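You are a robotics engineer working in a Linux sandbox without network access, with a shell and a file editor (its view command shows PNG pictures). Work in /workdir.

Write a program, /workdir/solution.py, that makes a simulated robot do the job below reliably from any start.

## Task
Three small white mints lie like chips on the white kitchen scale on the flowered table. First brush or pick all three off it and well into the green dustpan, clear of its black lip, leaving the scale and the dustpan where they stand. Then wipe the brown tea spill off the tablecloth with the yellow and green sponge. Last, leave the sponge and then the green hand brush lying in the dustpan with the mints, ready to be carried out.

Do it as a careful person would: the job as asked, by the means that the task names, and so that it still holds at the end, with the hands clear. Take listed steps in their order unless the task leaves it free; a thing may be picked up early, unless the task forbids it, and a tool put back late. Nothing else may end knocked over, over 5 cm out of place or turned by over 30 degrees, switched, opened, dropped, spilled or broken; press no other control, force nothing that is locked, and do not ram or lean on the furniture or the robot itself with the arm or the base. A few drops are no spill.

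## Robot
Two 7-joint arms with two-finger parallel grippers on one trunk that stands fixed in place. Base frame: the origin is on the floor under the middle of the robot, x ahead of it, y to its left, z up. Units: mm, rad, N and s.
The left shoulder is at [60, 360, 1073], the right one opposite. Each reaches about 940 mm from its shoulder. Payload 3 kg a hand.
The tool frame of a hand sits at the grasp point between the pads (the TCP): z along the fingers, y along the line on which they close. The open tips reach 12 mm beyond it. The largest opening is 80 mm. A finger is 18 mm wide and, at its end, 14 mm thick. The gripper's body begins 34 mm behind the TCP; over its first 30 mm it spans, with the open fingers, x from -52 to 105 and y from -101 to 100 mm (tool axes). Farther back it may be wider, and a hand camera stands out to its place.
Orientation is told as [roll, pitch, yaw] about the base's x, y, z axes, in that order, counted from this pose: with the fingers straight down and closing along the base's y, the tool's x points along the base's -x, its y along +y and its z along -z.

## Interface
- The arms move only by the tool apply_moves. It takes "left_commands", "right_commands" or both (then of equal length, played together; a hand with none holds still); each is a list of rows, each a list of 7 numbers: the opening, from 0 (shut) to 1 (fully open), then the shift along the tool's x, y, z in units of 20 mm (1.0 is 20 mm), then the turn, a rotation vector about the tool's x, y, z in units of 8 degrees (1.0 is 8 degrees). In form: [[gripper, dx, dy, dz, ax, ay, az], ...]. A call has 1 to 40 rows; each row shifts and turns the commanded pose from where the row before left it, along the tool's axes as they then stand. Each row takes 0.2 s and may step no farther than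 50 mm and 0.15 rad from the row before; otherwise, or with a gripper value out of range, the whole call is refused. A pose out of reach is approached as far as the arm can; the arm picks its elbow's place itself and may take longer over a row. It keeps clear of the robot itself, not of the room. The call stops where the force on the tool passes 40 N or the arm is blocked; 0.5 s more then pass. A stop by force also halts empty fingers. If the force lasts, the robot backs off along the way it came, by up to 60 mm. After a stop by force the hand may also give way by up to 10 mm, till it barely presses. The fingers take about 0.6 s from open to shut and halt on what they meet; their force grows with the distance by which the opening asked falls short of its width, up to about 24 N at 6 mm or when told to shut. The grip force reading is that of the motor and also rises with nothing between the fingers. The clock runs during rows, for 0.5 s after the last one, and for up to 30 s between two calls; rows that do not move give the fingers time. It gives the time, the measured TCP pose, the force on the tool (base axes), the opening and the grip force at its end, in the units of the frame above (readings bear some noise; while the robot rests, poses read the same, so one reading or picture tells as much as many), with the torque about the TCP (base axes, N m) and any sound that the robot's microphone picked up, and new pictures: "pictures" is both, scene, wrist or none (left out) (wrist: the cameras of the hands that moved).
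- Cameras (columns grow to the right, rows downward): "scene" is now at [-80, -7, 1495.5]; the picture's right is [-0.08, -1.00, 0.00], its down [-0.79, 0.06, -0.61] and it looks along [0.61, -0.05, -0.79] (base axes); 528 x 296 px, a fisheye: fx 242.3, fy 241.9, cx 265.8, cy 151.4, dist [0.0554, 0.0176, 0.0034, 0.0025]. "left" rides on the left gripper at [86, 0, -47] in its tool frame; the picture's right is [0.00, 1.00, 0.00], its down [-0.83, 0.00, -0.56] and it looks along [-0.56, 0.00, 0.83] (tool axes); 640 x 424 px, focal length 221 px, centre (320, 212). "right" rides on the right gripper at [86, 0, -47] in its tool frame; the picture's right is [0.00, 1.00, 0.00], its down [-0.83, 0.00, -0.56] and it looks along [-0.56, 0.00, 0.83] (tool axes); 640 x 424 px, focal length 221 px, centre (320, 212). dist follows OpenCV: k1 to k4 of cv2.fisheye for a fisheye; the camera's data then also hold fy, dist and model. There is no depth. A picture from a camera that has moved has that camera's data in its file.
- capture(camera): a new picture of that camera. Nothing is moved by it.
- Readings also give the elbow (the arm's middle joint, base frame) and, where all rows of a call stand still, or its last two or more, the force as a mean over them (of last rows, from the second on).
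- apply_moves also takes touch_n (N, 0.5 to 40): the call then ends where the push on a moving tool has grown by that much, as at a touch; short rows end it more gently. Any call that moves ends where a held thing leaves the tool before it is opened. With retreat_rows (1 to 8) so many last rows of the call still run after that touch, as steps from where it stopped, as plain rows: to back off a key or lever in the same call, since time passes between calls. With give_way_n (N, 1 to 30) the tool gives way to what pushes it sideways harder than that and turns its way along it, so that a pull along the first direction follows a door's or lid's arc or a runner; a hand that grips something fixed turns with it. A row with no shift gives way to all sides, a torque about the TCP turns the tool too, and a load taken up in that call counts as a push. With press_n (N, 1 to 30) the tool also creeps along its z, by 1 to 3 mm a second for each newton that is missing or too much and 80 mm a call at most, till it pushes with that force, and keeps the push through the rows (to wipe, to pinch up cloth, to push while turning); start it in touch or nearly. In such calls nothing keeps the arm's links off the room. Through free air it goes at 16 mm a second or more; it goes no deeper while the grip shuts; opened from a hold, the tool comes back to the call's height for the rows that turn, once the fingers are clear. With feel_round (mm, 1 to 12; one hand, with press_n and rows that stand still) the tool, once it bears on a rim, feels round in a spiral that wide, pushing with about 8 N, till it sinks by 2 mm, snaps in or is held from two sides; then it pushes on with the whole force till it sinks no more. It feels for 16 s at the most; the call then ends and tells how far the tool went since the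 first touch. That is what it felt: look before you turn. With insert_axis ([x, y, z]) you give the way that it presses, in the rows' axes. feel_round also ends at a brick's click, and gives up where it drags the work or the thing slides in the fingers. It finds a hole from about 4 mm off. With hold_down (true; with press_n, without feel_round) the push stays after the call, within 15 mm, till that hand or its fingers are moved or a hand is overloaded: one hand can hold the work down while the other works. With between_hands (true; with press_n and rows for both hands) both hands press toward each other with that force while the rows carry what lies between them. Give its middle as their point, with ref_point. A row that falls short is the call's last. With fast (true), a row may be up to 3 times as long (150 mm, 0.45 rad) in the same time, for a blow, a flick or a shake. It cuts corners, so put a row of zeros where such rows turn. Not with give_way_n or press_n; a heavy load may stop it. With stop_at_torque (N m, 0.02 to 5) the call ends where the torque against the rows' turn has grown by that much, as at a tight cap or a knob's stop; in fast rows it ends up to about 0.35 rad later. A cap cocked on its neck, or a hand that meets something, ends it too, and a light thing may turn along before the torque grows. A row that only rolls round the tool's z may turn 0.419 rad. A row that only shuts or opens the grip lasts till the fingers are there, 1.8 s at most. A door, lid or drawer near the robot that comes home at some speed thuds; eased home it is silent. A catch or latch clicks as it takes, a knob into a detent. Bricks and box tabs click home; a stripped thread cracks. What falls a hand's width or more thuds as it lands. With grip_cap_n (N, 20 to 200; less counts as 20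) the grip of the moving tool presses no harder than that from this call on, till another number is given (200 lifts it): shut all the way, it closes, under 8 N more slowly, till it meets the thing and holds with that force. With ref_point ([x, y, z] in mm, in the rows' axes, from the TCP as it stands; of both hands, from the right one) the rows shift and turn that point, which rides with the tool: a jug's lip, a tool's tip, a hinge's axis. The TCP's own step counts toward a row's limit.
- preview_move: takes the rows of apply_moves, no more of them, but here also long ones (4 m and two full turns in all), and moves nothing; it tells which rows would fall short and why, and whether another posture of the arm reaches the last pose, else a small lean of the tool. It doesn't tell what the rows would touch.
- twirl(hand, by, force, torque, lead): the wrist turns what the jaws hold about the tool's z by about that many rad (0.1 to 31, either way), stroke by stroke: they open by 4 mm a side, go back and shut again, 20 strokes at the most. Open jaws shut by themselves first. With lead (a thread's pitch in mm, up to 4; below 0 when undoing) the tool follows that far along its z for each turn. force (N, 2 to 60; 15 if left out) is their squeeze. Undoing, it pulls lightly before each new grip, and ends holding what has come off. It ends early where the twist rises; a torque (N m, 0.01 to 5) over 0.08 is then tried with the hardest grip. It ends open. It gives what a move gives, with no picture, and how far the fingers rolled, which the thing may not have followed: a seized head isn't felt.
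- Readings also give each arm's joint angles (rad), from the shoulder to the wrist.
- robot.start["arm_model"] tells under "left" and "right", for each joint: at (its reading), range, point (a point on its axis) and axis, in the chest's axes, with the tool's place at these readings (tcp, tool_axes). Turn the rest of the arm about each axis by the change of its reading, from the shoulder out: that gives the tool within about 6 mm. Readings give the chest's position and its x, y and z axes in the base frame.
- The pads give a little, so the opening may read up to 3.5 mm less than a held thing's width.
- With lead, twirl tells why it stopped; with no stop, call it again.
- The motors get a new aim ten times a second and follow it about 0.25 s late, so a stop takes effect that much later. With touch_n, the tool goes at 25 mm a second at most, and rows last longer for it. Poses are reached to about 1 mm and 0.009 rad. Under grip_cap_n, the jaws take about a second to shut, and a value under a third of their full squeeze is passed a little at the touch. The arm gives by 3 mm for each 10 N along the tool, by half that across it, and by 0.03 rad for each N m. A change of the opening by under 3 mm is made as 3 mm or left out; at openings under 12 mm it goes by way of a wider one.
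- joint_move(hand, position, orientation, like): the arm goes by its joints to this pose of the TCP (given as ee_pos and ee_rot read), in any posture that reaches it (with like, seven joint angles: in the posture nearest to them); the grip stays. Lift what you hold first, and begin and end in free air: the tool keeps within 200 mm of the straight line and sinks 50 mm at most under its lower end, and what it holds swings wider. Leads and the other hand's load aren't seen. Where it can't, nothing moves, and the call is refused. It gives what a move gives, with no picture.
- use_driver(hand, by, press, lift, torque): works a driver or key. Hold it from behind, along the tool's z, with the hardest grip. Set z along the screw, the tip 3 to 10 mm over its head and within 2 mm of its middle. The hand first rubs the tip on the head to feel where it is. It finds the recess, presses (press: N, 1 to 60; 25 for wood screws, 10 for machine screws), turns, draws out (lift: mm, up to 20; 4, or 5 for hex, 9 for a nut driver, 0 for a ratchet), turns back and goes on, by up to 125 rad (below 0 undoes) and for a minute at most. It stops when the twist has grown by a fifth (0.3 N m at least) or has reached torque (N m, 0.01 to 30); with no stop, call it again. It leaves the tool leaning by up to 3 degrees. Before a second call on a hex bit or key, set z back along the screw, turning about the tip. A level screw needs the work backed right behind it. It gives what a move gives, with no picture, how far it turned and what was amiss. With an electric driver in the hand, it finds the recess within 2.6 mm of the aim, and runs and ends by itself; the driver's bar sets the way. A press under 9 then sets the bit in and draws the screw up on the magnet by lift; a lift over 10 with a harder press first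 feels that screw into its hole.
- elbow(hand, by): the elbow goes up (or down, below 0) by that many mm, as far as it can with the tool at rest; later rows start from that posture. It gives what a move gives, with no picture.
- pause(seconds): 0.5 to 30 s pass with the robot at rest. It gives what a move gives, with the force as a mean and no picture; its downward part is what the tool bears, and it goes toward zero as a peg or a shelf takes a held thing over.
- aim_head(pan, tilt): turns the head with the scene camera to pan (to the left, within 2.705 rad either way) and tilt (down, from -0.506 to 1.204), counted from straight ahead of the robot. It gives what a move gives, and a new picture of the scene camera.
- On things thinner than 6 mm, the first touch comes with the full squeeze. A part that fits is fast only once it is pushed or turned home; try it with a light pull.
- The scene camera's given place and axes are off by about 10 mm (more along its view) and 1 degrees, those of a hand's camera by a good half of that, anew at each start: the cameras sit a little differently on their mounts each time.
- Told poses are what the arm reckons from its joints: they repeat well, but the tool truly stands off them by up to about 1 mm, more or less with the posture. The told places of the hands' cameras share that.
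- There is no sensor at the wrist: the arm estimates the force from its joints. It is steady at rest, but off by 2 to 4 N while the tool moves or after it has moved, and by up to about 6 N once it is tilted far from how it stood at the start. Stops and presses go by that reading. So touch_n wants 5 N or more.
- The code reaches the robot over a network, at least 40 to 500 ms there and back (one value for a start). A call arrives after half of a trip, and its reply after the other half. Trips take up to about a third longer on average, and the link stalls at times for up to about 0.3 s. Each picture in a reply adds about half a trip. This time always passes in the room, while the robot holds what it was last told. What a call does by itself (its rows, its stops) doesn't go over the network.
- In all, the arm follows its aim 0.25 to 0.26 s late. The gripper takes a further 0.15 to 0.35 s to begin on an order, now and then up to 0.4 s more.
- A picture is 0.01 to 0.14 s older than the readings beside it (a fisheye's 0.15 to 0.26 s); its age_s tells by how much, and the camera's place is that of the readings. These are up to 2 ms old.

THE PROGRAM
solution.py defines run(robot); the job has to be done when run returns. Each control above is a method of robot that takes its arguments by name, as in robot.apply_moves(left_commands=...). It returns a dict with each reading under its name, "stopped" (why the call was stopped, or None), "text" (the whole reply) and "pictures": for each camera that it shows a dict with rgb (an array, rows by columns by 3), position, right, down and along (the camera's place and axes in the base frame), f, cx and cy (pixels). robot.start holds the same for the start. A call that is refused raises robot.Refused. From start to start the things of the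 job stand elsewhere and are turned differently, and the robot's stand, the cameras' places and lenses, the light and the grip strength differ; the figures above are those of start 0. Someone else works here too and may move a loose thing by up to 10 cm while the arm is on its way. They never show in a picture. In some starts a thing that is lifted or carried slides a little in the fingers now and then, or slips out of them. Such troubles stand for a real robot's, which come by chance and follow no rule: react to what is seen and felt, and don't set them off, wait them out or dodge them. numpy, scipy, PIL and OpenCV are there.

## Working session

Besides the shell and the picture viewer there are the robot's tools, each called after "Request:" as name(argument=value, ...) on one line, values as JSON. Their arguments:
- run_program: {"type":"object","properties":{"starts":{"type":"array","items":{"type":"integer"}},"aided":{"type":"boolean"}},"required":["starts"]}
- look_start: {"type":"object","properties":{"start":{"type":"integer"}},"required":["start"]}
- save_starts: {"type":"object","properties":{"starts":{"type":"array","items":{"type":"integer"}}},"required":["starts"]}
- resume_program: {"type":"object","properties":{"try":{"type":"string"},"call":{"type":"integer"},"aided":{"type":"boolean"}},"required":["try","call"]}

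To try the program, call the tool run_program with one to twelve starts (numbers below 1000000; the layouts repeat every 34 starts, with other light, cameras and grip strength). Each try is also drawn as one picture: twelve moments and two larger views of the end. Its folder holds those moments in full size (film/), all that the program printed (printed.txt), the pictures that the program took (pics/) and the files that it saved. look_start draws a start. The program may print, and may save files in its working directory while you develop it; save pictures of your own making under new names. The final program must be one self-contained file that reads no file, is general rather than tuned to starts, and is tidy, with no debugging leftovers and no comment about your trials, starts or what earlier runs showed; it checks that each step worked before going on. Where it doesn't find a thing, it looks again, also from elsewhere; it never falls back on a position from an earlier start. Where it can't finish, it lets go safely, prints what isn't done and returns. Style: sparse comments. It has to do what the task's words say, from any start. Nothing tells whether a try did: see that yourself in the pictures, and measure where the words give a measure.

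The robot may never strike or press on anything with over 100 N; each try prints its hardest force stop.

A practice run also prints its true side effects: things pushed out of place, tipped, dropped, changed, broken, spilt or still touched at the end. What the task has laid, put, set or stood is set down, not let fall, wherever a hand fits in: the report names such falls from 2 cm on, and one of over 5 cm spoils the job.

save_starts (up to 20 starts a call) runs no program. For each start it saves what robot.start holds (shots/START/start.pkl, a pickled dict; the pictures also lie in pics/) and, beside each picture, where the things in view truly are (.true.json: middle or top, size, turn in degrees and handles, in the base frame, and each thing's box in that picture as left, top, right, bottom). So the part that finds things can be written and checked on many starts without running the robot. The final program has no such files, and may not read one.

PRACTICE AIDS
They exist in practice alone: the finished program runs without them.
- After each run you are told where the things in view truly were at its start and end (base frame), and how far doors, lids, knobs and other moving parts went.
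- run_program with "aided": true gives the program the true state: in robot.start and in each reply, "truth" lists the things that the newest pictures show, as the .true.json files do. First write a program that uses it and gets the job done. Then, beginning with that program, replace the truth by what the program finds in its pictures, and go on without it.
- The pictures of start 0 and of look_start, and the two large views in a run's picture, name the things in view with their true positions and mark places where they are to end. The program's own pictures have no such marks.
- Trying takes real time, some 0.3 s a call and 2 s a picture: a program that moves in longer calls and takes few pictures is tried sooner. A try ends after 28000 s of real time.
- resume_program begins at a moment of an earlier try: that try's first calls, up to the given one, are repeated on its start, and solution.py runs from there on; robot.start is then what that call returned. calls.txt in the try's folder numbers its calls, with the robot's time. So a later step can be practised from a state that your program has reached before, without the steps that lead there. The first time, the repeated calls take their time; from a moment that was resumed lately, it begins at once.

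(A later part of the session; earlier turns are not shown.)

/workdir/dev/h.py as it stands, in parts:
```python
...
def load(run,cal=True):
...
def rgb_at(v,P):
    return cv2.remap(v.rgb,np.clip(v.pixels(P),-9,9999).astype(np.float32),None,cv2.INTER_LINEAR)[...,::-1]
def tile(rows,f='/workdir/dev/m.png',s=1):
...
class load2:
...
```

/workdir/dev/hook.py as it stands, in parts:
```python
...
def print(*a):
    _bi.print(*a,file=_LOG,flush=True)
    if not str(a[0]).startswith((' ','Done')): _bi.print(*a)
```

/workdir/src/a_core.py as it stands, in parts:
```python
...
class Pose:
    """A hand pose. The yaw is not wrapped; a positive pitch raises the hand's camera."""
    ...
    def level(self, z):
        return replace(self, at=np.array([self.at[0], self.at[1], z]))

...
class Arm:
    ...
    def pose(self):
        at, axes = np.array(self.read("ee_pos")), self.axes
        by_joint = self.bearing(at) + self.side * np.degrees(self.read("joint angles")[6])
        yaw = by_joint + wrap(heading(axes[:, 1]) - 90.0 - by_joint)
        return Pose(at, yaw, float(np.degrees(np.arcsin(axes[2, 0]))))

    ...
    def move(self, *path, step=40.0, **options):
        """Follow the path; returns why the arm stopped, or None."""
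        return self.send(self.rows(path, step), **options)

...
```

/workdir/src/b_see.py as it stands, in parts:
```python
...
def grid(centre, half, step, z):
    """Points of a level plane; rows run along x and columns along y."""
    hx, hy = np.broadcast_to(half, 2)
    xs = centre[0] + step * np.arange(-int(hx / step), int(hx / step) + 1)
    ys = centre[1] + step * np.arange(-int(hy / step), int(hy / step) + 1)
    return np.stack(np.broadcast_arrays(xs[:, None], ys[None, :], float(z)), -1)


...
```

Request:
run_program(starts=[35,41,68,70,71,72,74,77], aided=true)

```text
start 35: the program ran to its end; ended at 527 s after 361 calls; force stops 0; side effects: mint broken; sponge was laid on the spill, not wiped over it; picture: runs/017_start35/film.png
truly, at the start (base frame, mm): mint middle [506.0, -288.0, 771.0], turned -46.0 degrees; dustpan middle [550.0, 192.0, 782.0], turned 90.0 degrees; mint middle [481.0, -175.0, 771.0], turned -128.0 degrees; mint middle [553.0, -135.0, 771.0], turned 148.0 degrees; sponge middle [491.0, -46.0, 766.0]; hand brush middle [750.0, 60.0, 789.0], turned 90.0 degrees; kitchen scale middle [570.0, -210.0, 759.0], turned 90.0 degrees; marker pen middle [800.0, 240.0, 759.0], turned 102.0 degrees; tied handle middle [772.0, 465.0, 836.0]; kitchen scale tare button middle [656.0, -155.0, 769.0], slid to -0.0 (shut 0.0, open 2.0); finished bucket middle [770.0, 465.0, 825.0], turned 160.0 degrees
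truly, at the end (base frame, mm): mint middle [502.0, -285.0, 771.0], turned -39.0 degrees; dustpan middle [550.0, 192.0, 782.0], turned 90.0 degrees; mint middle [519.0, -233.0, 771.0], turned -130.0 degrees; mint middle [539.0, -250.0, 771.0], turned 166.0 degrees; sponge middle [491.0, -46.0, 766.0]; hand brush middle [750.0, 60.0, 789.0], turned 90.0 degrees; kitchen scale middle [571.0, -211.0, 759.0], turned 91.0 degrees; kitchen scale tare button middle [656.0, -154.0, 769.0], slid to -0.0 (shut 0.0, open 2.0); single paper bucket middle [853.0, -191.0, 824.0], turned 101.0 degrees; plastic bag middle [784.0, -415.0, 760.0]; paper bucket middle [748.0, -600.0, 840.0], turned 90.0 degrees; paper bucket middle [748.0, -600.0, 832.0], turned 30.0 degrees; paper bucket middle [748.0, -600.0, 824.0], turned 105.0 degrees; packing sleeve middle [748.0, -600.0, 845.0]
truly, parts that move: kitchen scale tare button slides from 0 (shut) to 2 (open) mm: -0 at the start, -0 to -0 on the way, -0 at the end

start 41: the program ran to its end; ended at 563 s after 367 calls; force stops 0; side effects: mint broken; mint broken; sponge was laid on the spill, not wiped over it; picture: runs/017_start41/film.png
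truly, at the start (base frame, mm): mint middle [545.0, -282.0, 771.0], turned 114.0 degrees; dustpan middle [550.0, 142.0, 782.0], turned 90.0 degrees; mint middle [482.0, -228.0, 771.0], turned -99.0 degrees; mint middle [625.0, -227.0, 771.0], turned 123.0 degrees; sponge middle [470.0, -80.0, 766.0]; hand brush middle [750.0, 9.0, 789.0], turned 90.0 degrees; kitchen scale middle [570.0, -260.0, 759.0], turned 90.0 degrees; kitchen scale tare button middle [656.0, -205.0, 769.0], slid to -0.0 (shut 0.0, open 2.0); single paper bucket middle [853.0, -242.0, 824.0], turned 100.0 degrees; plastic bag middle [784.0, -466.0, 760.0]; paper bucket middle [748.0, -650.0, 840.0], turned 90.0 degrees; paper bucket middle [748.0, -650.0, 832.0], turned 30.0 degrees; paper bucket middle [748.0, -650.0, 824.0], turned 105.0 degrees; packing sleeve middle [748.0, -650.0, 845.0]; marker pen middle [800.0, 190.0, 759.0], turned 102.0 degrees
truly, at the end (base frame, mm): mint middle [541.0, -225.0, 771.0], turned 115.0 degrees; dustpan middle [550.0, 142.0, 782.0], turned 90.0 degrees; mint middle [502.0, -245.0, 771.0], turned -109.0 degrees; mint middle [630.0, -229.0, 771.0], turned 123.0 degrees; sponge middle [470.0, -80.0, 766.0]; hand brush middle [750.0, 9.0, 789.0], turned 90.0 degrees; kitchen scale middle [578.0, -262.0, 759.0], turned 89.0 degrees; kitchen scale tare button middle [664.0, -208.0, 769.0], slid to -0.0 (shut 0.0, open 2.0); single paper bucket middle [853.0, -242.0, 824.0], turned 100.0 degrees; plastic bag middle [784.0, -466.0, 760.0]; paper bucket middle [748.0, -650.0, 840.0], turned 90.0 degrees; paper bucket middle [748.0, -650.0, 832.0], turned 30.0 degrees; paper bucket middle [748.0, -650.0, 824.0], turned 105.0 degrees; packing sleeve middle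 [748.0, -650.0, 845.0]
truly, parts that move: kitchen scale tare button slides from 0 (shut) to 2 (open) mm: -0 at the start, -0 to -0 on the way, -0 at the end

start 68: the program ran to its end; ended at 502 s after 354 calls; force stops 0; side effects: mint broken; mint broken; sponge was laid on the spill, not wiped over it; picture: runs/017_start68/film.png
truly, at the start (base frame, mm): mint middle [644.0, -202.0, 771.0], turned 49.0 degrees; dustpan middle [600.0, 142.0, 782.0], turned 90.0 degrees; mint middle [654.0, -320.0, 771.0], turned -12.0 degrees; mint middle [530.0, -259.0, 771.0], turned -151.0 degrees; sponge middle [520.0, -80.0, 766.0]; hand brush middle [800.0, 10.0, 789.0], turned 90.0 degrees; kitchen scale middle [620.0, -260.0, 759.0], turned 90.0 degrees; kitchen scale tare button middle [706.0, -205.0, 769.0], slid to -0.0 (shut 0.0, open 2.0); single paper bucket middle [903.0, -241.0, 824.0], turned 101.0 degrees; plastic bag middle [834.0, -465.0, 760.0]; paper bucket middle [798.0, -650.0, 840.0], turned 90.0 degrees; marker pen middle [850.0, 190.0, 759.0], turned 102.0 degrees; paper bucket middle [798.0, -650.0, 832.0], turned 30.0 degrees; paper bucket middle [798.0, -650.0, 824.0], turned 105.0 degrees; packing sleeve middle [798.0, -650.0, 845.0]
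truly, at the end (base frame, mm): mint middle [626.0, -246.0, 771.0], turned 40.0 degrees; dustpan middle [600.0, 142.0, 782.0], turned 90.0 degrees; mint middle [591.0, -218.0, 771.0], turned -50.0 degrees; mint middle [534.0, -261.0, 771.0], turned -145.0 degrees; sponge middle [520.0, -80.0, 766.0]; hand brush middle [800.0, 10.0, 789.0], turned 90.0 degrees; kitchen scale middle [622.0, -261.0, 759.0], turned 90.0 degrees; kitchen scale tare button middle [708.0, -206.0, 769.0], slid to -0.0 (shut 0.0, open 2.0); single paper bucket middle [903.0, -241.0, 824.0], turned 101.0 degrees; plastic bag middle [834.0, -465.0, 760.0]; paper bucket middle [798.0, -650.0, 840.0], turned 90.0 degrees; paper bucket middle [798.0, -650.0, 832.0], turned 30.0 degrees; paper bucket middle [798.0, -650.0, 824.0], turned 105.0 degrees; packing sleeve middle [798.0, -650.0, 845.0]
truly, parts that move: kitchen scale tare button slides from 0 (shut) to 2 (open) mm: -0 at the start, -0 to -0 on the way, -0 at the end

start 70: the program ran to its end; ended at 657 s after 368 calls; force stops 0; side effects: mint broken; mint broken; sponge was laid on the spill, not wiped over it; picture: runs/017_start70/film.png
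truly, at the start (base frame, mm): mint middle [477.0, -151.0, 771.0], turned 64.0 degrees; dustpan middle [550.0, 242.0, 782.0], turned 90.0 degrees; mint middle [555.0, -230.0, 771.0], turned -167.0 degrees; mint middle [605.0, -172.0, 771.0], turned 28.0 degrees; sponge middle [506.0, 13.0, 766.0]; hand brush middle [750.0, 109.0, 789.0], turned 90.0 degrees; kitchen scale middle [570.0, -160.0, 759.0], turned 90.0 degrees; kitchen scale tare button middle [656.0, -105.0, 769.0], slid to -0.0 (shut 0.0, open 2.0); single paper bucket middle [853.0, -142.0, 824.0], turned 100.0 degrees; plastic bag middle [784.0, -366.0, 760.0]; marker pen middle [800.0, 290.0, 759.0], turned 102.0 degrees; paper bucket middle [748.0, -550.0, 840.0], turned 90.0 degrees; paper bucket middle [748.0, -550.0, 832.0], turned 30.0 degrees; paper bucket middle [748.0, -550.0, 824.0], turned 105.0 degrees; packing sleeve middle [748.0, -550.0, 845.0]; tied handle middle [772.0, 514.0, 836.0]
truly, at the end (base frame, mm): mint middle [474.0, -150.0, 771.0], turned 70.0 degrees; dustpan middle [550.0, 242.0, 782.0], turned 90.0 degrees; mint middle [557.0, -237.0, 771.0], turned -118.0 degrees; mint middle [621.0, -215.0, 771.0], turned 56.0 degrees; sponge middle [506.0, 13.0, 766.0]; hand brush middle [750.0, 109.0, 789.0], turned 90.0 degrees; kitchen scale middle [572.0, -158.0, 759.0], turned 90.0 degrees; kitchen scale tare button middle [658.0, -104.0, 769.0], slid to -0.0 (shut 0.0, open 2.0); single paper bucket middle [853.0, -142.0, 824.0], turned 100.0 degrees; plastic bag middle [784.0, -366.0, 760.0]; paper bucket middle [748.0, -550.0, 840.0], turned 90.0 degrees; paper bucket middle [748.0, -550.0, 832.0], turned 30.0 degrees; paper bucket middle [748.0, -550.0, 824.0],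 turned 105.0 degrees; packing sleeve middle [748.0, -550.0, 845.0]
truly, parts that move: kitchen scale tare button slides from 0 (shut) to 2 (open) mm: -0 at the start, -0 to -0 on the way, -0 at the end

start 71: the program ran to its end; ended at 551 s after 381 calls; force stops 0; side effects: mint broken; mint broken; sponge was laid on the spill, not wiped over it; picture: runs/017_start71/film.png
truly, at the start (base frame, mm): mint middle [627.0, -146.0, 771.0], turned 141.0 degrees; dustpan middle [550.0, 192.0, 782.0], turned 90.0 degrees; mint middle [477.0, -187.0, 771.0], turned -30.0 degrees; mint middle [623.0, -216.0, 771.0], turned -126.0 degrees; sponge middle [515.0, -39.0, 766.0]; hand brush middle [750.0, 59.0, 789.0], turned 90.0 degrees; kitchen scale middle [570.0, -210.0, 759.0], turned 90.0 degrees; tied handle middle [772.0, 464.0, 836.0]; kitchen scale tare button middle [656.0, -155.0, 769.0], slid to -0.0 (shut 0.0, open 2.0); marker pen middle [800.0, 240.0, 759.0], turned 102.0 degrees; finished bucket middle [770.0, 465.0, 825.0], turned 160.0 degrees; single paper bucket middle [853.0, -192.0, 824.0], turned 100.0 degrees
truly, at the end (base frame, mm): mint middle [633.0, -151.0, 771.0], turned 142.0 degrees; dustpan middle [550.0, 192.0, 782.0], turned 90.0 degrees; mint middle [481.0, -189.0, 771.0], turned -64.0 degrees; mint middle [628.0, -225.0, 771.0], turned -82.0 degrees; sponge middle [515.0, -39.0, 766.0]; hand brush middle [750.0, 59.0, 789.0], turned 90.0 degrees; kitchen scale middle [580.0, -218.0, 759.0], turned 90.0 degrees; kitchen scale tare button middle [666.0, -162.0, 769.0], slid to -0.0 (shut 0.0, open 2.0); single paper bucket middle [853.0, -192.0, 824.0], turned 100.0 degrees; plastic bag middle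 [784.0, -416.0, 760.0]; paper bucket middle [748.0, -600.0, 840.0], turned 90.0 degrees; paper bucket middle [748.0, -600.0, 824.0], turned 105.0 degrees; packing sleeve middle [748.0, -600.0, 845.0]
truly, parts that move: kitchen scale tare button slides from 0 (shut) to 2 (open) mm: -0 at the start, -0 to -0 on the way, -0 at the end

start 72: the program ran to its end; ended at 609 s after 381 calls; force stops 0; side effects: sponge was laid on the spill, not wiped over it; picture: runs/017_start72/film.png
truly, at the start (base frame, mm): mint middle [556.0, -315.0, 771.0], turned -61.0 degrees; dustpan middle [600.0, 142.0, 782.0], turned 90.0 degrees; mint middle [659.0, -314.0, 771.0], turned 175.0 degrees; mint middle [561.0, -221.0, 771.0], turned 136.0 degrees; sponge middle [488.0, -100.0, 766.0]; hand brush middle [780.0, 111.0, 789.0], turned 94.0 degrees; kitchen scale middle [620.0, -260.0, 759.0], turned 90.0 degrees; kitchen scale tare button middle [706.0, -205.0, 769.0], slid to -0.0 (shut 0.0, open 2.0); single paper bucket middle [903.0, -242.0, 824.0], turned 100.0 degrees; tied handle middle [822.0, 414.0, 836.0]; plastic bag middle [834.0, -466.0, 760.0]; marker pen middle [850.0, 190.0, 759.0], turned 102.0 degrees; paper bucket middle [798.0, -650.0, 840.0], turned 90.0 degrees
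truly, at the end (base frame, mm): mint middle [559.0, -317.0, 771.0], turned -59.0 degrees; dustpan middle [600.0, 142.0, 782.0], turned 90.0 degrees; mint middle [659.0, -313.0, 771.0], turned -177.0 degrees; mint middle [559.0, -220.0, 771.0], turned 130.0 degrees; sponge middle [488.0, -100.0, 766.0]; hand brush middle [780.0, 111.0, 789.0], turned 94.0 degrees; kitchen scale middle [621.0, -260.0, 759.0], turned 90.0 degrees; kitchen scale tare button middle [707.0, -205.0, 769.0], slid to -0.0 (shut 0.0, open 2.0); single paper bucket middle [903.0, -242.0, 824.0], turned 100.0 degrees; plastic bag middle [834.0, -466.0, 760.0]; paper bucket middle [798.0, -650.0, 840.0], turned 90.0 degrees; paper bucket middle [798.0, -650.0, 824.0], turned 105.0 degrees; packing sleeve middle [798.0, -650.0, 845.0]
truly, parts that move: kitchen scale tare button slides from 0 (shut) to 2 (open) mm: -0 at the start, -0 to -0 on the way, -0 at the end

start 74: the program ran to its end; ended at 587 s after 368 calls; force stops 0; side effects: sponge was laid on the spill, not wiped over it; picture: runs/017_start74/film.png
truly, at the start (base frame, mm): mint middle [485.0, -336.0, 771.0], turned -83.0 degrees; dustpan middle [550.0, 142.0, 782.0], turned 90.0 degrees; mint middle [625.0, -182.0, 771.0], turned -56.0 degrees; mint middle [489.0, -241.0, 771.0], turned -119.0 degrees; sponge middle [458.0, -106.0, 766.0]; hand brush middle [727.0, 54.0, 789.0], turned 84.0 degrees; kitchen scale middle [570.0, -260.0, 759.0], turned 90.0 degrees; kitchen scale tare button middle [656.0, -205.0, 769.0], slid to -0.0 (shut 0.0, open 2.0); single paper bucket middle [853.0, -242.0, 824.0], turned 100.0 degrees; marker pen middle [800.0, 190.0, 759.0], turned 102.0 degrees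; plastic bag middle [784.0, -466.0, 760.0]; tied handle middle [772.0, 414.0, 836.0]; finished bucket middle [770.0, 415.0, 825.0], turned 160.0 degrees; paper bucket middle [748.0, -650.0, 840.0], turned 90.0 degrees; paper bucket middle [748.0, -650.0, 832.0], turned 30.0 degrees; paper bucket middle [748.0, -650.0, 824.0], turned 105.0 degrees
truly, at the end (base frame, mm): mint middle [497.0, -344.0, 771.0], turned -84.0 degrees; dustpan middle [550.0, 142.0, 782.0], turned 90.0 degrees; mint middle [636.0, -192.0, 771.0], turned -57.0 degrees; mint middle [529.0, -201.0, 771.0], turned -102.0 degrees; sponge middle [458.0, -106.0, 766.0]; hand brush middle [727.0, 54.0, 789.0], turned 84.0 degrees; kitchen scale middle [579.0, -268.0, 759.0], turned 90.0 degrees; kitchen scale tare button middle [666.0, -214.0, 769.0], slid to -0.0 (shut 0.0, open 2.0); single paper bucket middle [853.0, -242.0, 824.0], turned 100.0 degrees; plastic bag middle [784.0, -466.0, 760.0]; paper bucket middle [748.0, -650.0, 840.0], turned 90.0 degrees; paper bucket middle [748.0, -650.0, 832.0], turned 30.0 degrees; packing sleeve middle [748.0, -650.0, 845.0]
truly, parts that move: kitchen scale tare button slides from 0 (shut) to 2 (open) mm: -0 at the start, -0 to -0 on the way, -0 at the end

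start 77: the program ran to its end; ended at 586 s after 368 calls; force stops 0; side effects: sponge was laid on the spill, not wiped over it; picture: runs/017_start77/film.png
truly, at the start (base frame, mm): mint middle [606.0, -193.0, 771.0], turned 121.0 degrees; dustpan middle [600.0, 142.0, 782.0], turned 90.0 degrees; mint middle [678.0, -237.0, 771.0], turned 122.0 degrees; mint middle [539.0, -245.0, 771.0], turned -158.0 degrees; sponge middle [521.0, -106.0, 766.0]; hand brush middle [800.0, 10.0, 789.0], turned 90.0 degrees; kitchen scale middle [620.0, -260.0, 759.0], turned 90.0 degrees; kitchen scale tare button middle [706.0, -205.0, 769.0], slid to -0.0 (shut 0.0, open 2.0); marker pen middle [850.0, 190.0, 759.0], turned 102.0 degrees; tied handle middle [822.0, 415.0, 836.0]
truly, at the end (base frame, mm): mint middle [611.0, -199.0, 771.0], turned 119.0 degrees; dustpan middle [600.0, 142.0, 782.0], turned 90.0 degrees; mint middle [679.0, -237.0, 771.0], turned 123.0 degrees; mint middle [579.0, -323.0, 771.0], turned -159.0 degrees; sponge middle [521.0, -106.0, 766.0]; hand brush middle [800.0, 10.0, 789.0], turned 90.0 degrees; kitchen scale middle [621.0, -261.0, 759.0], turned 91.0 degrees; kitchen scale tare button middle [707.0, -205.0, 769.0], slid to -0.0 (shut 0.0, open 2.0); single paper bucket middle [903.0, -241.0, 824.0], turned 101.0 degrees; plastic bag middle [834.0, -465.0, 760.0]; paper bucket middle [798.0, -650.0, 840.0], turned 90.0 degrees; paper bucket middle [798.0, -650.0, 832.0], turned 30.0 degrees; paper bucket middle [798.0, -650.0, 824.0], turned 105.0 degrees; packing sleeve middle [798.0, -650.0, 845.0]
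truly, parts that move: kitchen scale tare button slides from 0 (shut) to 2 (open) mm: -0 at the start, -0 to -0 on the way, -0 at the end
```

```bash
cd /workdir; cat > dev/t21.py <<'E'
import glob,pickle,collections,numpy as np,cv2
D=[d for f in sorted(glob.glob('runs/017*/exp.pkl')) for d in pickle.load(open(f,'rb'))]
def z(c):
    r=[x for x in c['rel'] if np.linalg.norm(x[0]-(0,0,9))<9]
    return (r[0][0][2],r[0][0][0],min(r[0][1],180-r[0][1])) if r else (np.nan,)*3
G=collections.defaultdict(list)
for d in D: G[(d['cap'],d['pitch'],d['along'])].append(d)
for k in sorted(G):
    ds=G[k]; sl=[d['slip'] for d in ds if 'slip' in d]
    dz=[np.subtract(z(d['ph'][-1][1]),z(d['ph'][1][1])) for d in ds if 'slip' not in d]
    print(k,len(ds),'slips',[str(s) for s in sl],'gap %.1f gf %.1f'%(np.median([d['ph'][0][1]['gap'] for d in ds]),np.median([d['ph'][0][1]['gf'] for d in ds])),'dz',np.round(np.nanmean(dz,0),1),'rms',np.round(np.sqrt(np.nanmean(np.square(dz),0)),1))
P=collections.defaultdict(list)
for d in D:
    for (a,p),(b,q) in zip(d['ph'],d['ph'][1:]): P[(d['cap'],str(b))].append(np.subtract(z(q),z(p)))
for k in sorted(P): print(k,len(P[k]),np.round(np.nanmean(P[k],0),2),np.round(np.sqrt(np.nanmean(np.square(P[k]),0)),2))
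E
python dev/t21.py
```

```text
(20.0, 0, 0) 16 slips ['lift'] gap 10.4 gf 18.5 dz [ 0.4 -0.2  0.3] rms [0.9 0.6 1.3]
(20.0, 0, 4) 16 slips [] gap 9.9 gf 18.7 dz [-0.   0.1 -0.1] rms [0.4 0.5 0.4]
(20.0, 25, -5) 16 slips ['trans'] gap 9.3 gf 19.6 dz [-0.1 -0.1  0.2] rms [0.4 0.5 0.6]
(30.0, 0, 0) 16 slips ['yaw'] gap 9.8 gf 27.9 dz [ 0.3 -0.1  0.1] rms [1.  0.3 0.3]
(30.0, 0, 4) 16 slips ['trans'] gap 8.8 gf 28.4 dz [0.2 0.  0. ] rms [0.7 0.4 0.5]
(30.0, 25, -5) 16 slips [] gap 8.9 gf 28.8 dz [0.  0.1 0.2] rms [0.7 0.6 0.7]
(200.0, 0, 0) 16 slips ['trans'] gap 8.6 gf 34.5 dz [ 0.2  0.  -0.1] rms [1.1 0.3 0.5]
(200.0, 0, 4) 16 slips ['trans2', 'trans2', 'lift', 'lift'] gap 8.1 gf 34.5 dz [-0.2  0.1  0. ] rms [0.4 0.5 0.8]
(200.0, 25, -5) 16 slips ['yaw'] gap 8.6 gf 34.7 dz [-0.   0.   0.1] rms [0.4 0.5 0.4]
(20.0, 'lift') 47 [-0.06 -0.02  0.11] [0.39 0.37 0.33]
(20.0, 'still') 46 [-0.01  0.02 -0.02] [0.15 0.19 0.15]
(20.0, 'trans') 46 [ 0.05 -0.05  0.04] [0.43 0.41 0.47]
(20.0, 'trans2') 46 [ 0.   -0.12  0.07] [0.69 0.57 0.68]
(20.0, 'vert') 46 [-0.03  0.08 -0.09] [0.4  0.51 0.36]
(20.0, 'yaw') 46 [0.08 0.01 0.13] [0.41 0.42 0.47]
(30.0, 'lift') 48 [-0.    0.04  0.13] [0.42 0.38 0.36]
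(30.0, 'still') 47 [ 0.03 -0.04 -0.04] [0.18 0.17 0.21]
(30.0, 'trans') 47 [ 0.09 -0.04  0.09] [0.51 0.45 0.51]
(30.0, 'trans2') 47 [ 0.15 -0.08  0.  ] [0.75 0.45 0.36]
(30.0, 'vert') 47 [0.04 0.04 0.  ] [0.45 0.47 0.63]
(30.0, 'yaw') 46 [-0.1   0.12  0.07] [0.37 0.44 0.54]
(200.0, 'lift') 46 [0.1  0.06 0.04] [0.35 0.38 0.47]
(200.0, 'still') 42 [ 0.07 -0.03  0.  ] [0.24 0.18 0.  ]
(200.0, 'trans') 45 [-0.12  0.08  0.07] [0.44 0.38 0.54]
(200.0, 'trans2') 42 [-0.01 -0.02  0.07] [0.41 0.42 0.35]
(200.0, 'vert') 43 [-0.07 -0.01  0.  ] [0.45 0.35 0.3 ]
(200.0, 'yaw') 42 [ 0.15 -0.   -0.17] [0.84 0.38 0.56]
```

```bash
cd /workdir; cat >> dev/t21.py <<'E'
print('----')
for f in sorted(glob.glob('runs/017*/exp.pkl')):
    for i,d in enumerate(pickle.load(open(f,'rb'))):
        zs=[z(c)[0] for _,c in d['ph']]
        if 'slip' in d or np.nanmax(zs)-np.nanmin(zs)>1.8: print(f[9:16],i,d['cap'],d['pitch'],d['along'],'z0 %.1f'%d['z0'],[(str(p),round(float(z(c)[0]),1),c['gap']) for p,c in d['ph']],d.get('slip'))
E
python dev/t21.py | sed -n '/----/,$p'; grep -h SLIP runs/016*/exp.txt | cut -c1-120
```

```text
----
start35 8 200.0 25 -5 z0 -0.1 [('grip', 10.9, 8.8), ('lift', 10.8, 8.8), ('trans', 11.0, 8.8)] yaw
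start35 15 20.0 25 -5 z0 -0.1 [('grip', 10.8, 8.8), ('lift', 11.4, 8.8)] trans
start41 1 30.0 0 0 z0 0.7 [('grip', 9.6, 10.3), ('lift', 9.3, 10.3), ('trans', 10.0, 10.3), ('vert', 9.2, 10.3), ('trans2', 12.4, 10.1), ('still', 12.4, 10.1)] yaw
start41 4 30.0 0 4 z0 1.0 [('grip', 10.0, 9.1), ('lift', 10.2, 8.8)] trans
start68 2 200.0 0 0 z0 0.6 [('grip', 9.6, 8.4), ('lift', 9.5, 8.1)] trans
start68 5 200.0 0 4 z0 0.9 [('grip', 8.9, 7.3), ('lift', 9.2, 6.8), ('trans', 9.6, 6.8)] trans2
start68 11 200.0 0 0 z0 0.6 [('grip', 9.6, 8.4), ('lift', 9.7, 8.4), ('trans', 9.7, 8.4), ('still', 9.7, 8.4), ('trans2', 9.2, 8.4), ('yaw', 13.4, 8.2), ('vert', 12.6, 8.2)] None
start68 14 200.0 0 4 z0 0.6 [('grip', 9.6, 6.5), ('lift', 10.3, 6.5), ('trans', 10.0, 6.5), ('vert', 9.6, 6.5)] trans2
start70 0 20.0 0 0 z0 0.9 [('grip', nan, 0.0)] lift
start70 7 30.0 25 -5 z0 1.0 [('grip', 11.8, 7.5), ('lift', 11.0, 7.5), ('trans', 11.6, 7.5), ('trans2', 13.1, 7.2), ('vert', 13.5, 7.2), ('yaw', 12.8, 7.2), ('still', 12.9, 7.2)] None
start70 10 30.0 0 0 z0 0.8 [('grip', 9.9, 7.5), ('lift', 9.8, 7.5), ('trans', 9.7, 7.5), ('trans2', 10.7, 7.5), ('vert', 11.5, 7.5), ('still', 11.6, 7.5), ('yaw', 11.6, 7.5)] None
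start71 1 30.0 0 0 z0 0.5 [('grip', 9.5, 9.2), ('lift', 8.9, 8.0), ('trans', 9.3, 8.0), ('vert', 9.4, 8.0), ('trans2', 12.1, 8.0), ('yaw', 12.1, 8.0), ('still', 12.1, 8.0)] None
start71 11 200.0 0 0 z0 0.8 [('grip', 9.8, 6.0), ('lift', 9.2, 6.0), ('trans', 10.0, 6.0), ('yaw', 9.4, 6.0), ('still', 9.4, 6.0), ('trans2', 11.0, 5.8), ('vert', 10.7, 5.8)] None
start71 13 30.0 0 4 z0 0.6 [('grip', 9.7, 5.0), ('lift', 9.2, 5.0), ('trans', 11.1, 5.0), ('still', 11.1, 5.0), ('vert', 10.7, 5.0), ('trans2', 11.1, 5.0), ('yaw', 10.9, 5.0)] None
start74 5 200.0 0 4 z0 0.8 [('grip', nan, 0.0)] lift
start77 0 20.0 0 0 z0 0.2 [('grip', 9.3, 10.9), ('lift', 9.4, 10.9), ('trans', 8.9, 10.9), ('still', 8.9, 10.9), ('yaw', 9.2, 10.9), ('trans2', 13.1, 10.4), ('vert', 12.7, 10.4)] None
start77 2 200.0 0 0 z0 0.1 [('grip', 9.2, 10.1), ('lift', 9.3, 10.1), ('trans', 9.3, 10.1), ('vert', 9.4, 10.1), ('still', 9.4, 10.1), ('yaw', 11.4, 10.1), ('trans2', 11.5, 10.1)] None
start77 5 200.0 0 4 z0 0.6 [('grip', nan, 0.0)] lift
5 d 1.7 step 12.0 z 782.4 gap 10.8 gf 16.6  [10.8, 10.8, 0.0] None SLIP leg 2 t 8.5 stopped in row 6 (right hand): the h
14 d 1.7 step 24.0 z 782.4 gap 10.0 gf 16.6  [10.0, 10.0, 10.0, 0.0] None SLIP leg 3 t 10.1 stopped in row 4 (right hand
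4 d 0.7 step 12.0 z 781.0 gap 10.8 gf 17.4  [10.8, 10.8, 5.6] None SLIP leg 2 t 8.8 stopped in row 5 (right hand): the h
8 d 1.7 step 24.0 z 782.1 gap 10.8 gf 17.5  [10.8, 10.5, 10.5, 0.0] None SLIP leg 3 t 9.5 stopped in row 8 (right hand):
20 d 1.7 step 24.0 z 781.7 gap 10.8 gf 17.8  [10.7, 10.7, 10.4, 1.0] None SLIP leg 3 t 9.4 stopped in row 6 (right hand)
5 d 1.7 step 12.0 z 782.1 gap 10.8 gf 19.1  [10.8, 6.6] None SLIP leg 1 t 6.5 stopped in row 9 (right hand): the held th
21 d -0.3 step 12.0 z 780.2 gap 10.8 gf 21.0  [10.3, 10.5, 10.5, 5.2] None SLIP leg 3 t 12.7 stopped in row 14 (right ha
1 d 0.7 step 24.0 z 781.0 gap 10.8 gf 19.7  [0.0] None SLIP leg 0 t 2.2 stopped in row 3 (right hand): the held thing le
5 d 1.7 step 12.0 z 782.1 gap 10.4 gf 20.2  [10.4, 10.7, 10.2, 0.0] None SLIP leg 3 t 11.2 stopped in row 6 (right hand)
13 d 0.7 step 24.0 z 780.6 gap 10.7 gf 19.8  [10.7, 10.7, 0.0] None SLIP leg 2 t 7.5 stopped in row 8 (right hand): the 
20 d 1.7 step 24.0 z 782.6 gap 10.4 gf 19.8  [0.0] None SLIP leg 0 t 2.3 stopped in row 3 (right hand): the held thing l
2 d 1.7 step 24.0 z 781.9 gap 10.8 gf 16.2  [10.8, 10.8, 10.8, 0.0] None SLIP leg 3 t 9.8 stopped in row 4 (right hand):
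19 d 0.7 step 24.0 z 780.8 gap 0.0 gf 23.0  [0.0] None SLIP leg 0 t 3.9 
1 d 0.7 step 24.0 z 781.3 gap 0.0 gf 33.4  [0.0] None SLIP leg 0 t 2.9 
7 d 0.7 step 24.0 z 781.4 gap 0.0 gf 22.1  [0.0] None SLIP leg 0 t 3.4 
3 d -0.3 step 12.0 z 780.1 gap 10.9 gf 15.7  [10.9, 10.9, 10.8, 0.0] None SLIP leg 3 t 13.2 stopped in row 7 (right hand
3 d -0.3 step 12.0 z 780.4 gap 0.0 gf 21.7  [0.0] None SLIP leg 0 t 3.6 
11 d 1.7 step 12.0 z 782.1 gap 10.6 gf 17.0  [10.6, 10.6, 0.0] None SLIP leg 2 t 8.7 stopped in row 7 (right hand): the 
19 d 0.7 step 24.0 z 781.1 gap 11.0 gf 16.7  [11.0, 0.0] None SLIP leg 1 t 5.0 stopped in row 7 (right hand): the held t/workdir/dev/t21.py:20: RuntimeWarning: All-NaN axis encountered
  if 'slip' in d or np.nanmax(zs)-np.nanmin(zs)>1.8: print(f[9:16],i,d['cap'],d['pitch'],d['along'],'z0 %.1f'%d['z0'],[(str(p),round(float(z(c)[0]),1),c['gap']) for p,c in d['ph']],d.get('slip'))
```

```bash
cd /workdir; cat > dev/exp_hand.py <<'E'

def run(robot):
    import pickle
    arm=Arm(robot,'right'); left=Arm(robot,'left')
    left.move(Pose(np.array([350.,500,1080]),0.))
    Y=-470.
    arm.opening=0.
    arm.move(Pose(np.array([420.,Y,900]),0.)); arm.move(Pose(np.array([420.,Y,752]),0.))
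    arm.move(Pose(np.array([470.,Y,752]),0.),step=1.5,touch_n=6.)
    edge=arm.pose.at[0]+9; print('edge',edge)
    arm.move(Pose(np.array([420.,Y,752]),0.),Pose(np.array([420.,Y,790]),0.))
    which=int(abs(robot.start['left_ee_pos'][0])*10)
    for yaw,S in ((0,(14,20,25,30,35,40,45,50)),(45,(40,55,70,80,88)),(90,(35,50,70,85,95)),(135,(45,60,75,85)),(180,(14,30,45,60,75,90,100))):
        for s in S:
            g=Pose(np.array([edge-s,Y,735.]),float(yaw))
            arm.move(arm.pose.level(max(arm.pose.at[2],735.)),g.level(745.))
            st=arm.move(g.level(665.),step=3.,touch_n=6.)
            print('yaw',yaw,'s',s,'true s %.1f'%(edge-arm.pose.at[0]),'behind TCP %.1f'%(750-arm.pose.at[2]),'touch' if st else 'free')
    arm.move(arm.pose.level(900.))
E
cat src/a_core.py dev/exp_hand.py > solution.py
```

```text
(no output)
```

Request:
run_program(starts=[0], aided=true)

```text
start 0: the program ran to its end; ended at 181 s after 64 calls; force stops 2, the hardest at 40 N; side effects: sponge was laid on the spill, not wiped over it; picture: runs/018_start0/film.png
truly, at the start (base frame, mm): mint middle [644.0, -202.0, 771.0], turned 49.0 degrees; dustpan middle [600.0, 142.0, 782.0], turned 90.0 degrees; mint middle [654.0, -320.0, 771.0], turned -12.0 degrees; mint middle [530.0, -259.0, 771.0], turned -151.0 degrees; sponge middle [520.0, -80.0, 766.0]; hand brush middle [800.0, 10.0, 789.0], turned 90.0 degrees; kitchen scale middle [620.0, -260.0, 759.0], turned 90.0 degrees; kitchen scale tare button middle [706.0, -205.0, 769.0], slid to -0.0 (shut 0.0, open 2.0)
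truly, at the end (base frame, mm): mint middle [644.0, -202.0, 771.0], turned 49.0 degrees; dustpan middle [600.0, 142.0, 782.0], turned 90.0 degrees; mint middle [654.0, -320.0, 771.0], turned -12.0 degrees; mint middle [530.0, -259.0, 771.0], turned -151.0 degrees; sponge middle [520.0, -80.0, 766.0]; hand brush middle [800.0, 10.0, 789.0], turned 90.0 degrees; kitchen scale middle [620.0, -260.0, 759.0], turned 90.0 degrees
truly, parts that move: kitchen scale tare button slides from 0 (shut) to 2 (open) mm: -0 at the start, -0 to -0 on the way, -0 at the end
edge 447.4
yaw 0 s 14 true s 13.9 behind TCP 35.6 touch
yaw 0 s 20 true s 19.4 behind TCP 44.8 touch
yaw 0 s 25 true s 25.8 behind TCP 44.9 touch
yaw 0 s 30 true s 29.4 behind TCP 45.0 touch
yaw 0 s 35 true s 35.3 behind TCP 44.8 touch
yaw 0 s 40 true s 40.1 behind TCP 44.7 touch
yaw 0 s 45 true s 44.8 behind TCP 45.2 touch
yaw 0 s 50 true s 49.5 behind TCP 51.2 touch
yaw 45 s 40 true s 40.5 behind TCP 34.1 touch
yaw 45 s 55 true s 54.8 behind TCP 34.2 touch
yaw 45 s 70 true s 69.5 behind TCP 35.1 touch
yaw 45 s 80 true s 81.3 behind TCP 54.8 touch
yaw 45 s 88 true s 86.4 behind TCP 83.6 free
yaw 90 s 35 true s 35.5 behind TCP 34.2 touch
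yaw 90 s 50 true s 49.7 behind TCP 33.8 touch
yaw 90 s 70 true s 70.2 behind TCP 33.9 touch
yaw 90 s 85 true s 84.8 behind TCP 34.7 touch
yaw 90 s 95 true s 95.5 behind TCP 41.2 touch
yaw 135 s 45 true s 44.3 behind TCP 34.7 touch
yaw 135 s 60 true s 60.6 behind TCP 34.9 touch
yaw 135 s 75 true s 75.0 behind TCP 38.9 touch
yaw 135 s 85 true s 84.3 behind TCP 72.5 touch
yaw 180 s 14 true s 15.0 behind TCP 39.3 touch
yaw 180 s 30 true s 29.3 behind TCP 49.2 touch
yaw 180 s 45 true s 44.2 behind TCP 49.2 touch
yaw 180 s 60 true s 60.2 behind TCP 49.2 touch
yaw 180 s 75 true s 74.6 behind TCP 48.9 touch
yaw 180 s 90 true s 90.6 behind TCP 49.2 touch
yaw 180 s 100 true s 100.2 behind TCP 61.0 touch
```

```bash
cd /workdir; grep -A75 "INJECT mint" runs/014_start36/log.txt | sed -E "s/\('(dustpa|hand b)', [^)]*\),?//g" | grep -v "pitch [12][0-9]\|92[01]\.[0-9])" | cut -c1-250 | head -48; echo; grep -A400 "INJECT mint" runs/014_start39/log.txt | grep "find_mints\|choose\|Setb\|Stop" | cut -c1-200
```

```text
INJECT mint 3 11
    69.6 r 7 rows  -> (478 117 800.5) yaw 89 pitch -0 gap 25.7 gf 0.0 F [1.4, -0.5, -1.1] elb 1267 [8s]
    70.8 r 3 rows  -> (478 117 800.6) yaw 89 pitch -0 gap 25.7 gf 0.0 F [1.5, -0.7, -1.3] elb 1268 [2s]
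    72.4 r 1 rows  -> (478 117 800.6) yaw 89 pitch -0 gap 0.0 gf 15.8 F [1.5, -0.8, -1.3] elb 1268 [2s]
    74.0 r 5 rows  -> (478 117 800.6) yaw 89 pitch -0 gap 0.0 gf 16.4 F [1.4, -0.7, -1.2] elb 1268 [3s]
Setback: the mint slipped out
    75.3 r 1 rows {'grip_cap_n': 20.0} -> (478 117 800.5) yaw 89 pitch -0 gap 26.0 gf 0.1 F [1.5, -0.7, -1.3] elb 1268 [2s]
    77.3 r 7 rows  -> (478 117 861.1) yaw 89 pitch -0 gap 26.0 gf 0.0 F [-0.9, 0.5, -1.4] elb 1298 [2s]
    82.3 r 22 rows  -> (350 -500 1078.1) yaw 0 pitch -0 gap 26.0 gf 0.0 F [-1.0, 1.4, 0.2] elb 1361 [5s]
  look 12 [('mint', [478.0, 32.0, 785.0], 76.0, 0),  ('mint', [555.0, -230.0, 771.0], -167.0, 0), ('mint', [605.0, -172.0, 771.0], 28.0, 0), ('sponge', [506.0, 13.0, 766.0], None, None), ]
  look 13 [('mint', [478.0, 32.0, 785.0], 76.0, 0),  ('mint', [555.0, -230.0, 771.0], -167.0, 0), ('mint', [605.0, -172.0, 771.0], 28.0, 0), ('sponge', [506.0, 13.0, 766.0], None, None), ]
  look 14 [('mint', [478.0, 32.0, 785.0], 76.0, 0),  ('mint', [555.0, -230.0, 771.0], -167.0, 0), ('mint', [605.0, -172.0, 771.0], 28.0, 0), ('sponge', [506.0, 13.0, 766.0], None, None), ]
 * find_mints [([423.8, 182.7, 750.0], 0.187), ([478.9, 32.2, 782.0], 0.156)] [0.2s]
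 * choose right ('(423 181 766.4) yaw 77 pitch -8', 'room 6.7 slack 142') [0.1s]
 * choose right ('(478 232 768.5) yaw 98 pitch 0', 'room 4.9 slack 75') [0.4s]
   102.0 l 32 rows  -> (350 499 1081.4) yaw 0 pitch 0 gap 80.1 gf 0.1 F [-1.8, -1.7, -1.7] elb 1353 [9s]
   106.6 r 20 rows  -> (424 181 861.6) yaw 77 pitch -8 gap 35.9 gf 0.1 F [0.8, -1.0, -1.7] elb 1295 [5s]
   108.0 r 4 rows  -> (423 181 803.9) yaw 77 pitch -8 gap 35.9 gf 0.0 F [0.5, 0.2, -0.4] elb 1265 [2s]
  look 15 [('mint', [478.0, 32.0, 785.0], 76.0, 0),  ('sponge', [506.0, 13.0, 766.0], None, None), ]
 * mint_gone False [0.0s]
   110.8 r 10 rows {'touch_n': 8.0} -> (423 181 774.9) yaw 77 pitch -8 gap 35.9 gf 0.1 F [1.0, -0.3, 1.5] elb 1248 [3s]
   113.7 r 11 rows {'touch_n': 6.0} -> (424 181 763.6) yaw 77 pitch -8 gap 35.9 gf 0.1 F [-0.2, -0.1, 3.7] elb 1241 [3s]
   115.3 r 1 rows {'grip_cap_n': 20.0} -> (423 182 763.3) yaw 77 pitch -8 gap 0.0 gf 17.1 F [-3.6, 0.3, 3.8] elb 1241 [2s]
   116.5 r 1 rows {'grip_cap_n': 20.0} -> (424 181 763.4) yaw 77 pitch -8 gap 35.6 gf 0.0 F [0.2, -0.3, 3.0] elb 1241 [2s]
Setback: the fingers missed the mint
   118.2 r 5 rows  -> (423 181 802.3) yaw 77 pitch -8 gap 35.9 gf 0.0 F [0.4, 0.2, -0.7] elb 1264 [2s]
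   123.8 r 25 rows  -> (349 -500 1079.0) yaw -0 pitch 0 gap 35.9 gf 0.0 F [0.9, 0.8, -1.2] elb 1361 [7s]
  look 16 [('mint', [478.0, 32.0, 785.0], 76.0, 0),  ('sponge', [506.0, 13.0, 766.0], None, None), ]
  look 17 [('mint', [478.0, 32.0, 785.0], 76.0, 0),  ('sponge', [506.0, 13.0, 766.0], None, None), ]
  look 18 [('mint', [478.0, 32.0, 785.0], 76.0, 0),  ('mint', [555.0, -230.0, 771.0], -167.0, 0), ('mint', [605.0, -172.0, 771.0], 28.0, 0), ('sponge', [506.0, 13.0, 766.0], None, None), ]
 * find_mints [([420.9, 183.8, 750.0], 0.186)] [0.2s]
 * choose right ('(420 182 766.4) yaw 69 pitch -8', 'room 6.7 slack 133') [0.1s]
 * choose right ('(478 232 768.5) yaw 98 pitch 0', 'room 4.9 slack 75') [0.4s]
   140.5 l 23 rows  -> (349 500 1079.7) yaw 0 pitch 0 gap 80.1 gf 0.0 F [-0.8, -3.6, -1.6] elb 1235 [7s]
   145.1 r 20 rows  -> (420 181 860.0) yaw 69 pitch -8 gap 35.9 gf 0.1 F [-0.6, -0.2, -0.2] elb 1295 [6s]
   146.6 r 4 rows  -> (420 182 803.9) yaw 69 pitch -8 gap 35.9 gf 0.0 F [0.3, -0.2, -0.2] elb 1265 [2s]
  look 19 [('mint', [478.0, 32.0, 785.0], 76.0, 0),  ('mint', [555.0, -230.0, 771.0], -167.0, 0), ('mint', [605.0, -172.0, 771.0], 28.0, 0), ('sponge', [506.0, 13.0, 766.0], None, None), ]
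 * mint_gone False [0.0s]
   149.4 r 10 rows {'touch_n': 8.0} -> (421 182 775.0) yaw 69 pitch -8 gap 35.9 gf 0.1 F [0.6, 0.6, 0.2] elb 1248 [3s]
   152.2 r 11 rows {'touch_n': 6.0} -> (420 183 763.5) yaw 69 pitch -8 gap 35.9 gf 0.1 F [-0.7, -0.8, 2.4] elb 1241 [4s]
   153.4 r 1 rows {'grip_cap_n': 20.0} -> (420 182 763.4) yaw 69 pitch -8 gap 0.0 gf 16.8 F [-1.0, -1.6, 2.7] elb 1241 [2s]
   154.7 r 1 rows {'grip_cap_n': 20.0} -> (419 182 763.4) yaw 69 pitch -8 gap 35.6 gf 0.0 F [-2.0, 0.0, 2.5] elb 1241 [2s]
Setback: the fingers missed the mint
   156.3 r 5 rows  -> (420 183 802.4) yaw 69 pitch -8 gap 35.9 gf 0.0 F [1.4, -0.2, -0.7] elb 1264 [2s]
   161.9 r 25 rows  -> (350 -501 1078.7) yaw 0 pitch -0 gap 35.9 gf 0.0 F [0.6, 1.1, -1.0] elb 1361 [7s]
  look 20 [('mint', [478.0, 32.0, 785.0], 76.0, 0),  ('sponge', [506.0, 13.0, 766.0], None, None), ]
   168.6 l 14 rows  -> (420 185 919.6) yaw -66 pitch 0 gap 80.1 gf 0.1 F [0.2, -3.5, -0.6] elb 1339 [4s]
  look 21 [('mint', [478.0, 32.0, 785.0], 76.0, 0),  ('mint', [555.0, -230.0, 771.0], -167.0, 0), ('mint', [605.0, -172.0, 771.0], 28.0, 0), ('sponge', [506.0, 13.0, 766.0], None, None), ]

Setback: the mint slipped out
 * find_mints [([434.0, 48.8, 750.9], 0.159)] [0.2s]
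 * choose right ('(433 48 767.4) yaw 37 pitch -8', 'room 7.5 slack 107') [0.1s]
 * choose right ('(427 180 769.4) yaw 98 pitch 0', 'room 4.7 slack 146') [0.4s]
 * choose right ('(427 180 769.4) yaw 98 pitch 0', 'room 4.7 slack 146') [0.4s]
 * choose right ('(524 -246 784.2) yaw 51 pitch 0', 'room 12.7 slack 156') [0.0s]
 * choose right ('(409 210 769.4) yaw 170 pitch 0', 'room 5.5 slack 97') [0.4s]
 * choose right ('(409 210 769.4) yaw 170 pitch 0', 'room 5.5 slack 97') [0.4s]
 * choose right ('(570 -243 784.2) yaw 58 pitch 0', 'room 52.3 slack 164') [0.0s]
 * choose right ('(415 240 769.4) yaw 42 pitch 0', 'room 5.5 slack 102') [0.4s]
 * choose right ('(415 240 769.4) yaw 42 pitch 0', 'room 5.5 slack 102') [0.4s]
 * find_mints [([409.2, 207.9, 753.9], 0.2), ([414.2, 238.3, 753.9], 0.2)] [0.2s]
 * find_mints [] [0.2s]
 * find_mints [([409.0, 208.3, 753.9], 0.2), ([413.0, 238.4, 753.9], 0.2)] [0.2s]
 * find_mints [] [0.1s]
 * find_mints [] [0.1s]
 * find_mints [] [0.1s]
 * find_mints [] [0.2s]
 * find_mints [([654.5, 160.9, 750.9], 0.147)] [0.2s]
 * choose right None [0.1s]
 * choose right None [0.1s]
 * choose left None [0.1s]
 * choose left None [0.1s]
Stopped, as a mint lies where the hands cannot get at it. Not done: putting the mints in the dustpan; wiping up the tea; leaving the sponge in the dustpan; leaving the brush in the dustpan.
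```

```bash
cd /workdir; grep -n "look\|gap 25\|gap 26" runs/014_start39/log.txt | sed -E "s/\('(dustpa|hand b|sponge)', [^)]*\),?//g" | cut -c1-200 | sed -n 16,42p; cat > dev/t22.py <<'E'
import sys; sys.path.insert(0,'dev')
from h import *
rows=[]
for a in sys.argv[1:]:
    run,idx,at=a.split(':'); V=load2(run); at=[float(x) for x in at.split(',')]
    rows.append([rgb_at(V[int(i)],grid(at,45,0.4,at[2]+6)) for i in idx.split(',')])
tile(rows)
E
python dev/t22.py 014_start36:12,13,14,15,16,17:423.8,182.7,750
```

```text
53:    87.6 r 7 rows  -> (430 111 859.7) yaw 93 pitch 0 gap 25.8 gf 0.1 F [0.1, -0.2, 0.4] elb 1313 [3s]
54:    92.8 r 22 rows  -> (349 -499 1080.2) yaw 0 pitch -0 gap 25.8 gf 0.2 F [0.8, 0.9, 1.2] elb 1361 [6s]
56:  look 12 [('mint', [432.0, 49.0, 756.0], 11.0, 95),  ('mint', [523.0, -246.0, 771.0], -166.0, 0),  ]
58:  look 13 [('mint', [432.0, 49.0, 756.0], 11.0, 95),  ('mint', [569.0, -243.0, 771.0], 2.0, 0), ('mint', [523.0, -246.0, 771.0], -166.0, 0),  ]
60:  look 14 [('mint', [432.0, 49.0, 756.0], 11.0, 95),  ('mint', [523.0, -246.0, 771.0], -166.0, 0),  ]
67:  look 15 [('mint', [432.0, 49.0, 756.0], 11.0, 95),   ]
79:   143.9 r 1 rows {'grip_cap_n': 20.0} -> (427 180 768.9) yaw 98 pitch -0 gap 26.2 gf 0.1 F [0.9, -0.2, 1.0] elb 1211 [2s]
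80:   146.1 r 7 rows  -> (427 180 829.8) yaw 98 pitch -0 gap 26.2 gf 0.0 F [0.3, 0.1, -0.4] elb 1246 [4s]
86:  look 16 [('mint', [435.0, 157.0, 759.0], -57.0, 95),  ('mint', [569.0, -243.0, 771.0], 2.0, 0), ('mint', [523.0, -246.0, 771.0], -166.0, 0),  ]
103:   185.5 r 1 rows {'grip_cap_n': 20.0} -> (409 210 769.3) yaw 170 pitch 0 gap 25.8 gf 0.1 F [0.6, -0.4, 1.0] elb 1181 [3s]
104:   187.7 r 7 rows  -> (409 210 829.0) yaw 170 pitch 0 gap 25.8 gf 0.0 F [0.0, -0.9, -0.1] elb 1215 [3s]
110:  look 17 [('mint', [435.0, 157.0, 759.0], -57.0, 95),  ('mint', [569.0, -243.0, 771.0], 2.0, 0),  ]
130:   232.4 r 1 rows {'grip_cap_n': 20.0} -> (415 240 769.8) yaw 42 pitch 0 gap 25.5 gf 0.0 F [-0.9, -0.4, 0.9] elb 1192 [2s]
131:   234.6 r 7 rows  -> (415 240 829.6) yaw 42 pitch 0 gap 25.5 gf 0.0 F [0.1, -1.1, -0.6] elb 1226 [2s]
132:   240.5 r 25 rows  -> (349 -500 1081.1) yaw 0 pitch 0 gap 25.5 gf 0.1 F [0.5, -1.2, 0.5] elb 1361 [6s]
134:  look 18 [('mint', [435.0, 157.0, 759.0], -57.0, 95),  ('mint', [414.0, 240.0, 757.0], -14.0, 0), ('mint', [409.0, 209.0, 757.0], -46.0, 0),  ]
136:  look 19 [('mint', [435.0, 157.0, 759.0], -57.0, 95),  ('mint', [414.0, 240.0, 757.0], -14.0, 0), ('mint', [409.0, 209.0, 757.0], -46.0, 0),  ]
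138:  look 20 [('mint', [435.0, 157.0, 759.0], -57.0, 95),  ('mint', [414.0, 240.0, 757.0], -14.0, 0), ('mint', [409.0, 209.0, 757.0], -46.0, 0),  ]
141:   261.7 r 12 rows  -> (586 -235 921.6) yaw -22 pitch 24 gap 25.5 gf 0.1 F [-1.2, -0.2, 1.2] elb 1338 [4s]
142:  look 21 [('mint', [435.0, 157.0, 759.0], -57.0, 95),  ('mint', [414.0, 240.0, 757.0], -14.0, 0), ('mint', [409.0, 209.0, 757.0], -46.0, 0),  ]
143:   265.8 r 14 rows  -> (522 -211 921.4) yaw 58 pitch -0 gap 25.5 gf 0.1 F [1.5, -1.8, 0.9] elb 1384 [4s]
144:  look 22 [('mint', [435.0, 157.0, 759.0], -57.0, 95),  ('mint', [414.0, 240.0, 757.0], -14.0, 0), ('mint', [409.0, 209.0, 757.0], -46.0, 0),  ]
145:   271.2 r 20 rows  -> (466 -208 920.8) yaw 178 pitch 20 gap 25.5 gf 0.0 F [0.4, -0.4, 0.3] elb 1397 [5s]
146:  look 23 [('mint', [435.0, 157.0, 759.0], -57.0, 95),  ('mint', [414.0, 240.0, 757.0], -14.0, 0), ('mint', [409.0, 209.0, 757.0], -46.0, 0),  ]
148:   278.7 r 30 rows  -> (349 -499 1081.5) yaw -0 pitch 0 gap 25.5 gf 0.0 F [0.3, 0.7, 0.1] elb 1357 [6s]
150:  look 24 [('mint', [435.0, 157.0, 759.0], -57.0, 95),  ('mint', [414.0, 240.0, 757.0], -14.0, 0), ('mint', [409.0, 209.0, 757.0], -46.0, 0),  ]
152:  look 25 [('mint', [435.0, 157.0, 759.0], -57.0, 95),  ('mint', [414.0, 240.0, 757.0], -14.0, 0), ('mint', [409.0, 209.0, 757.0], -46.0, 0),  ]
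```

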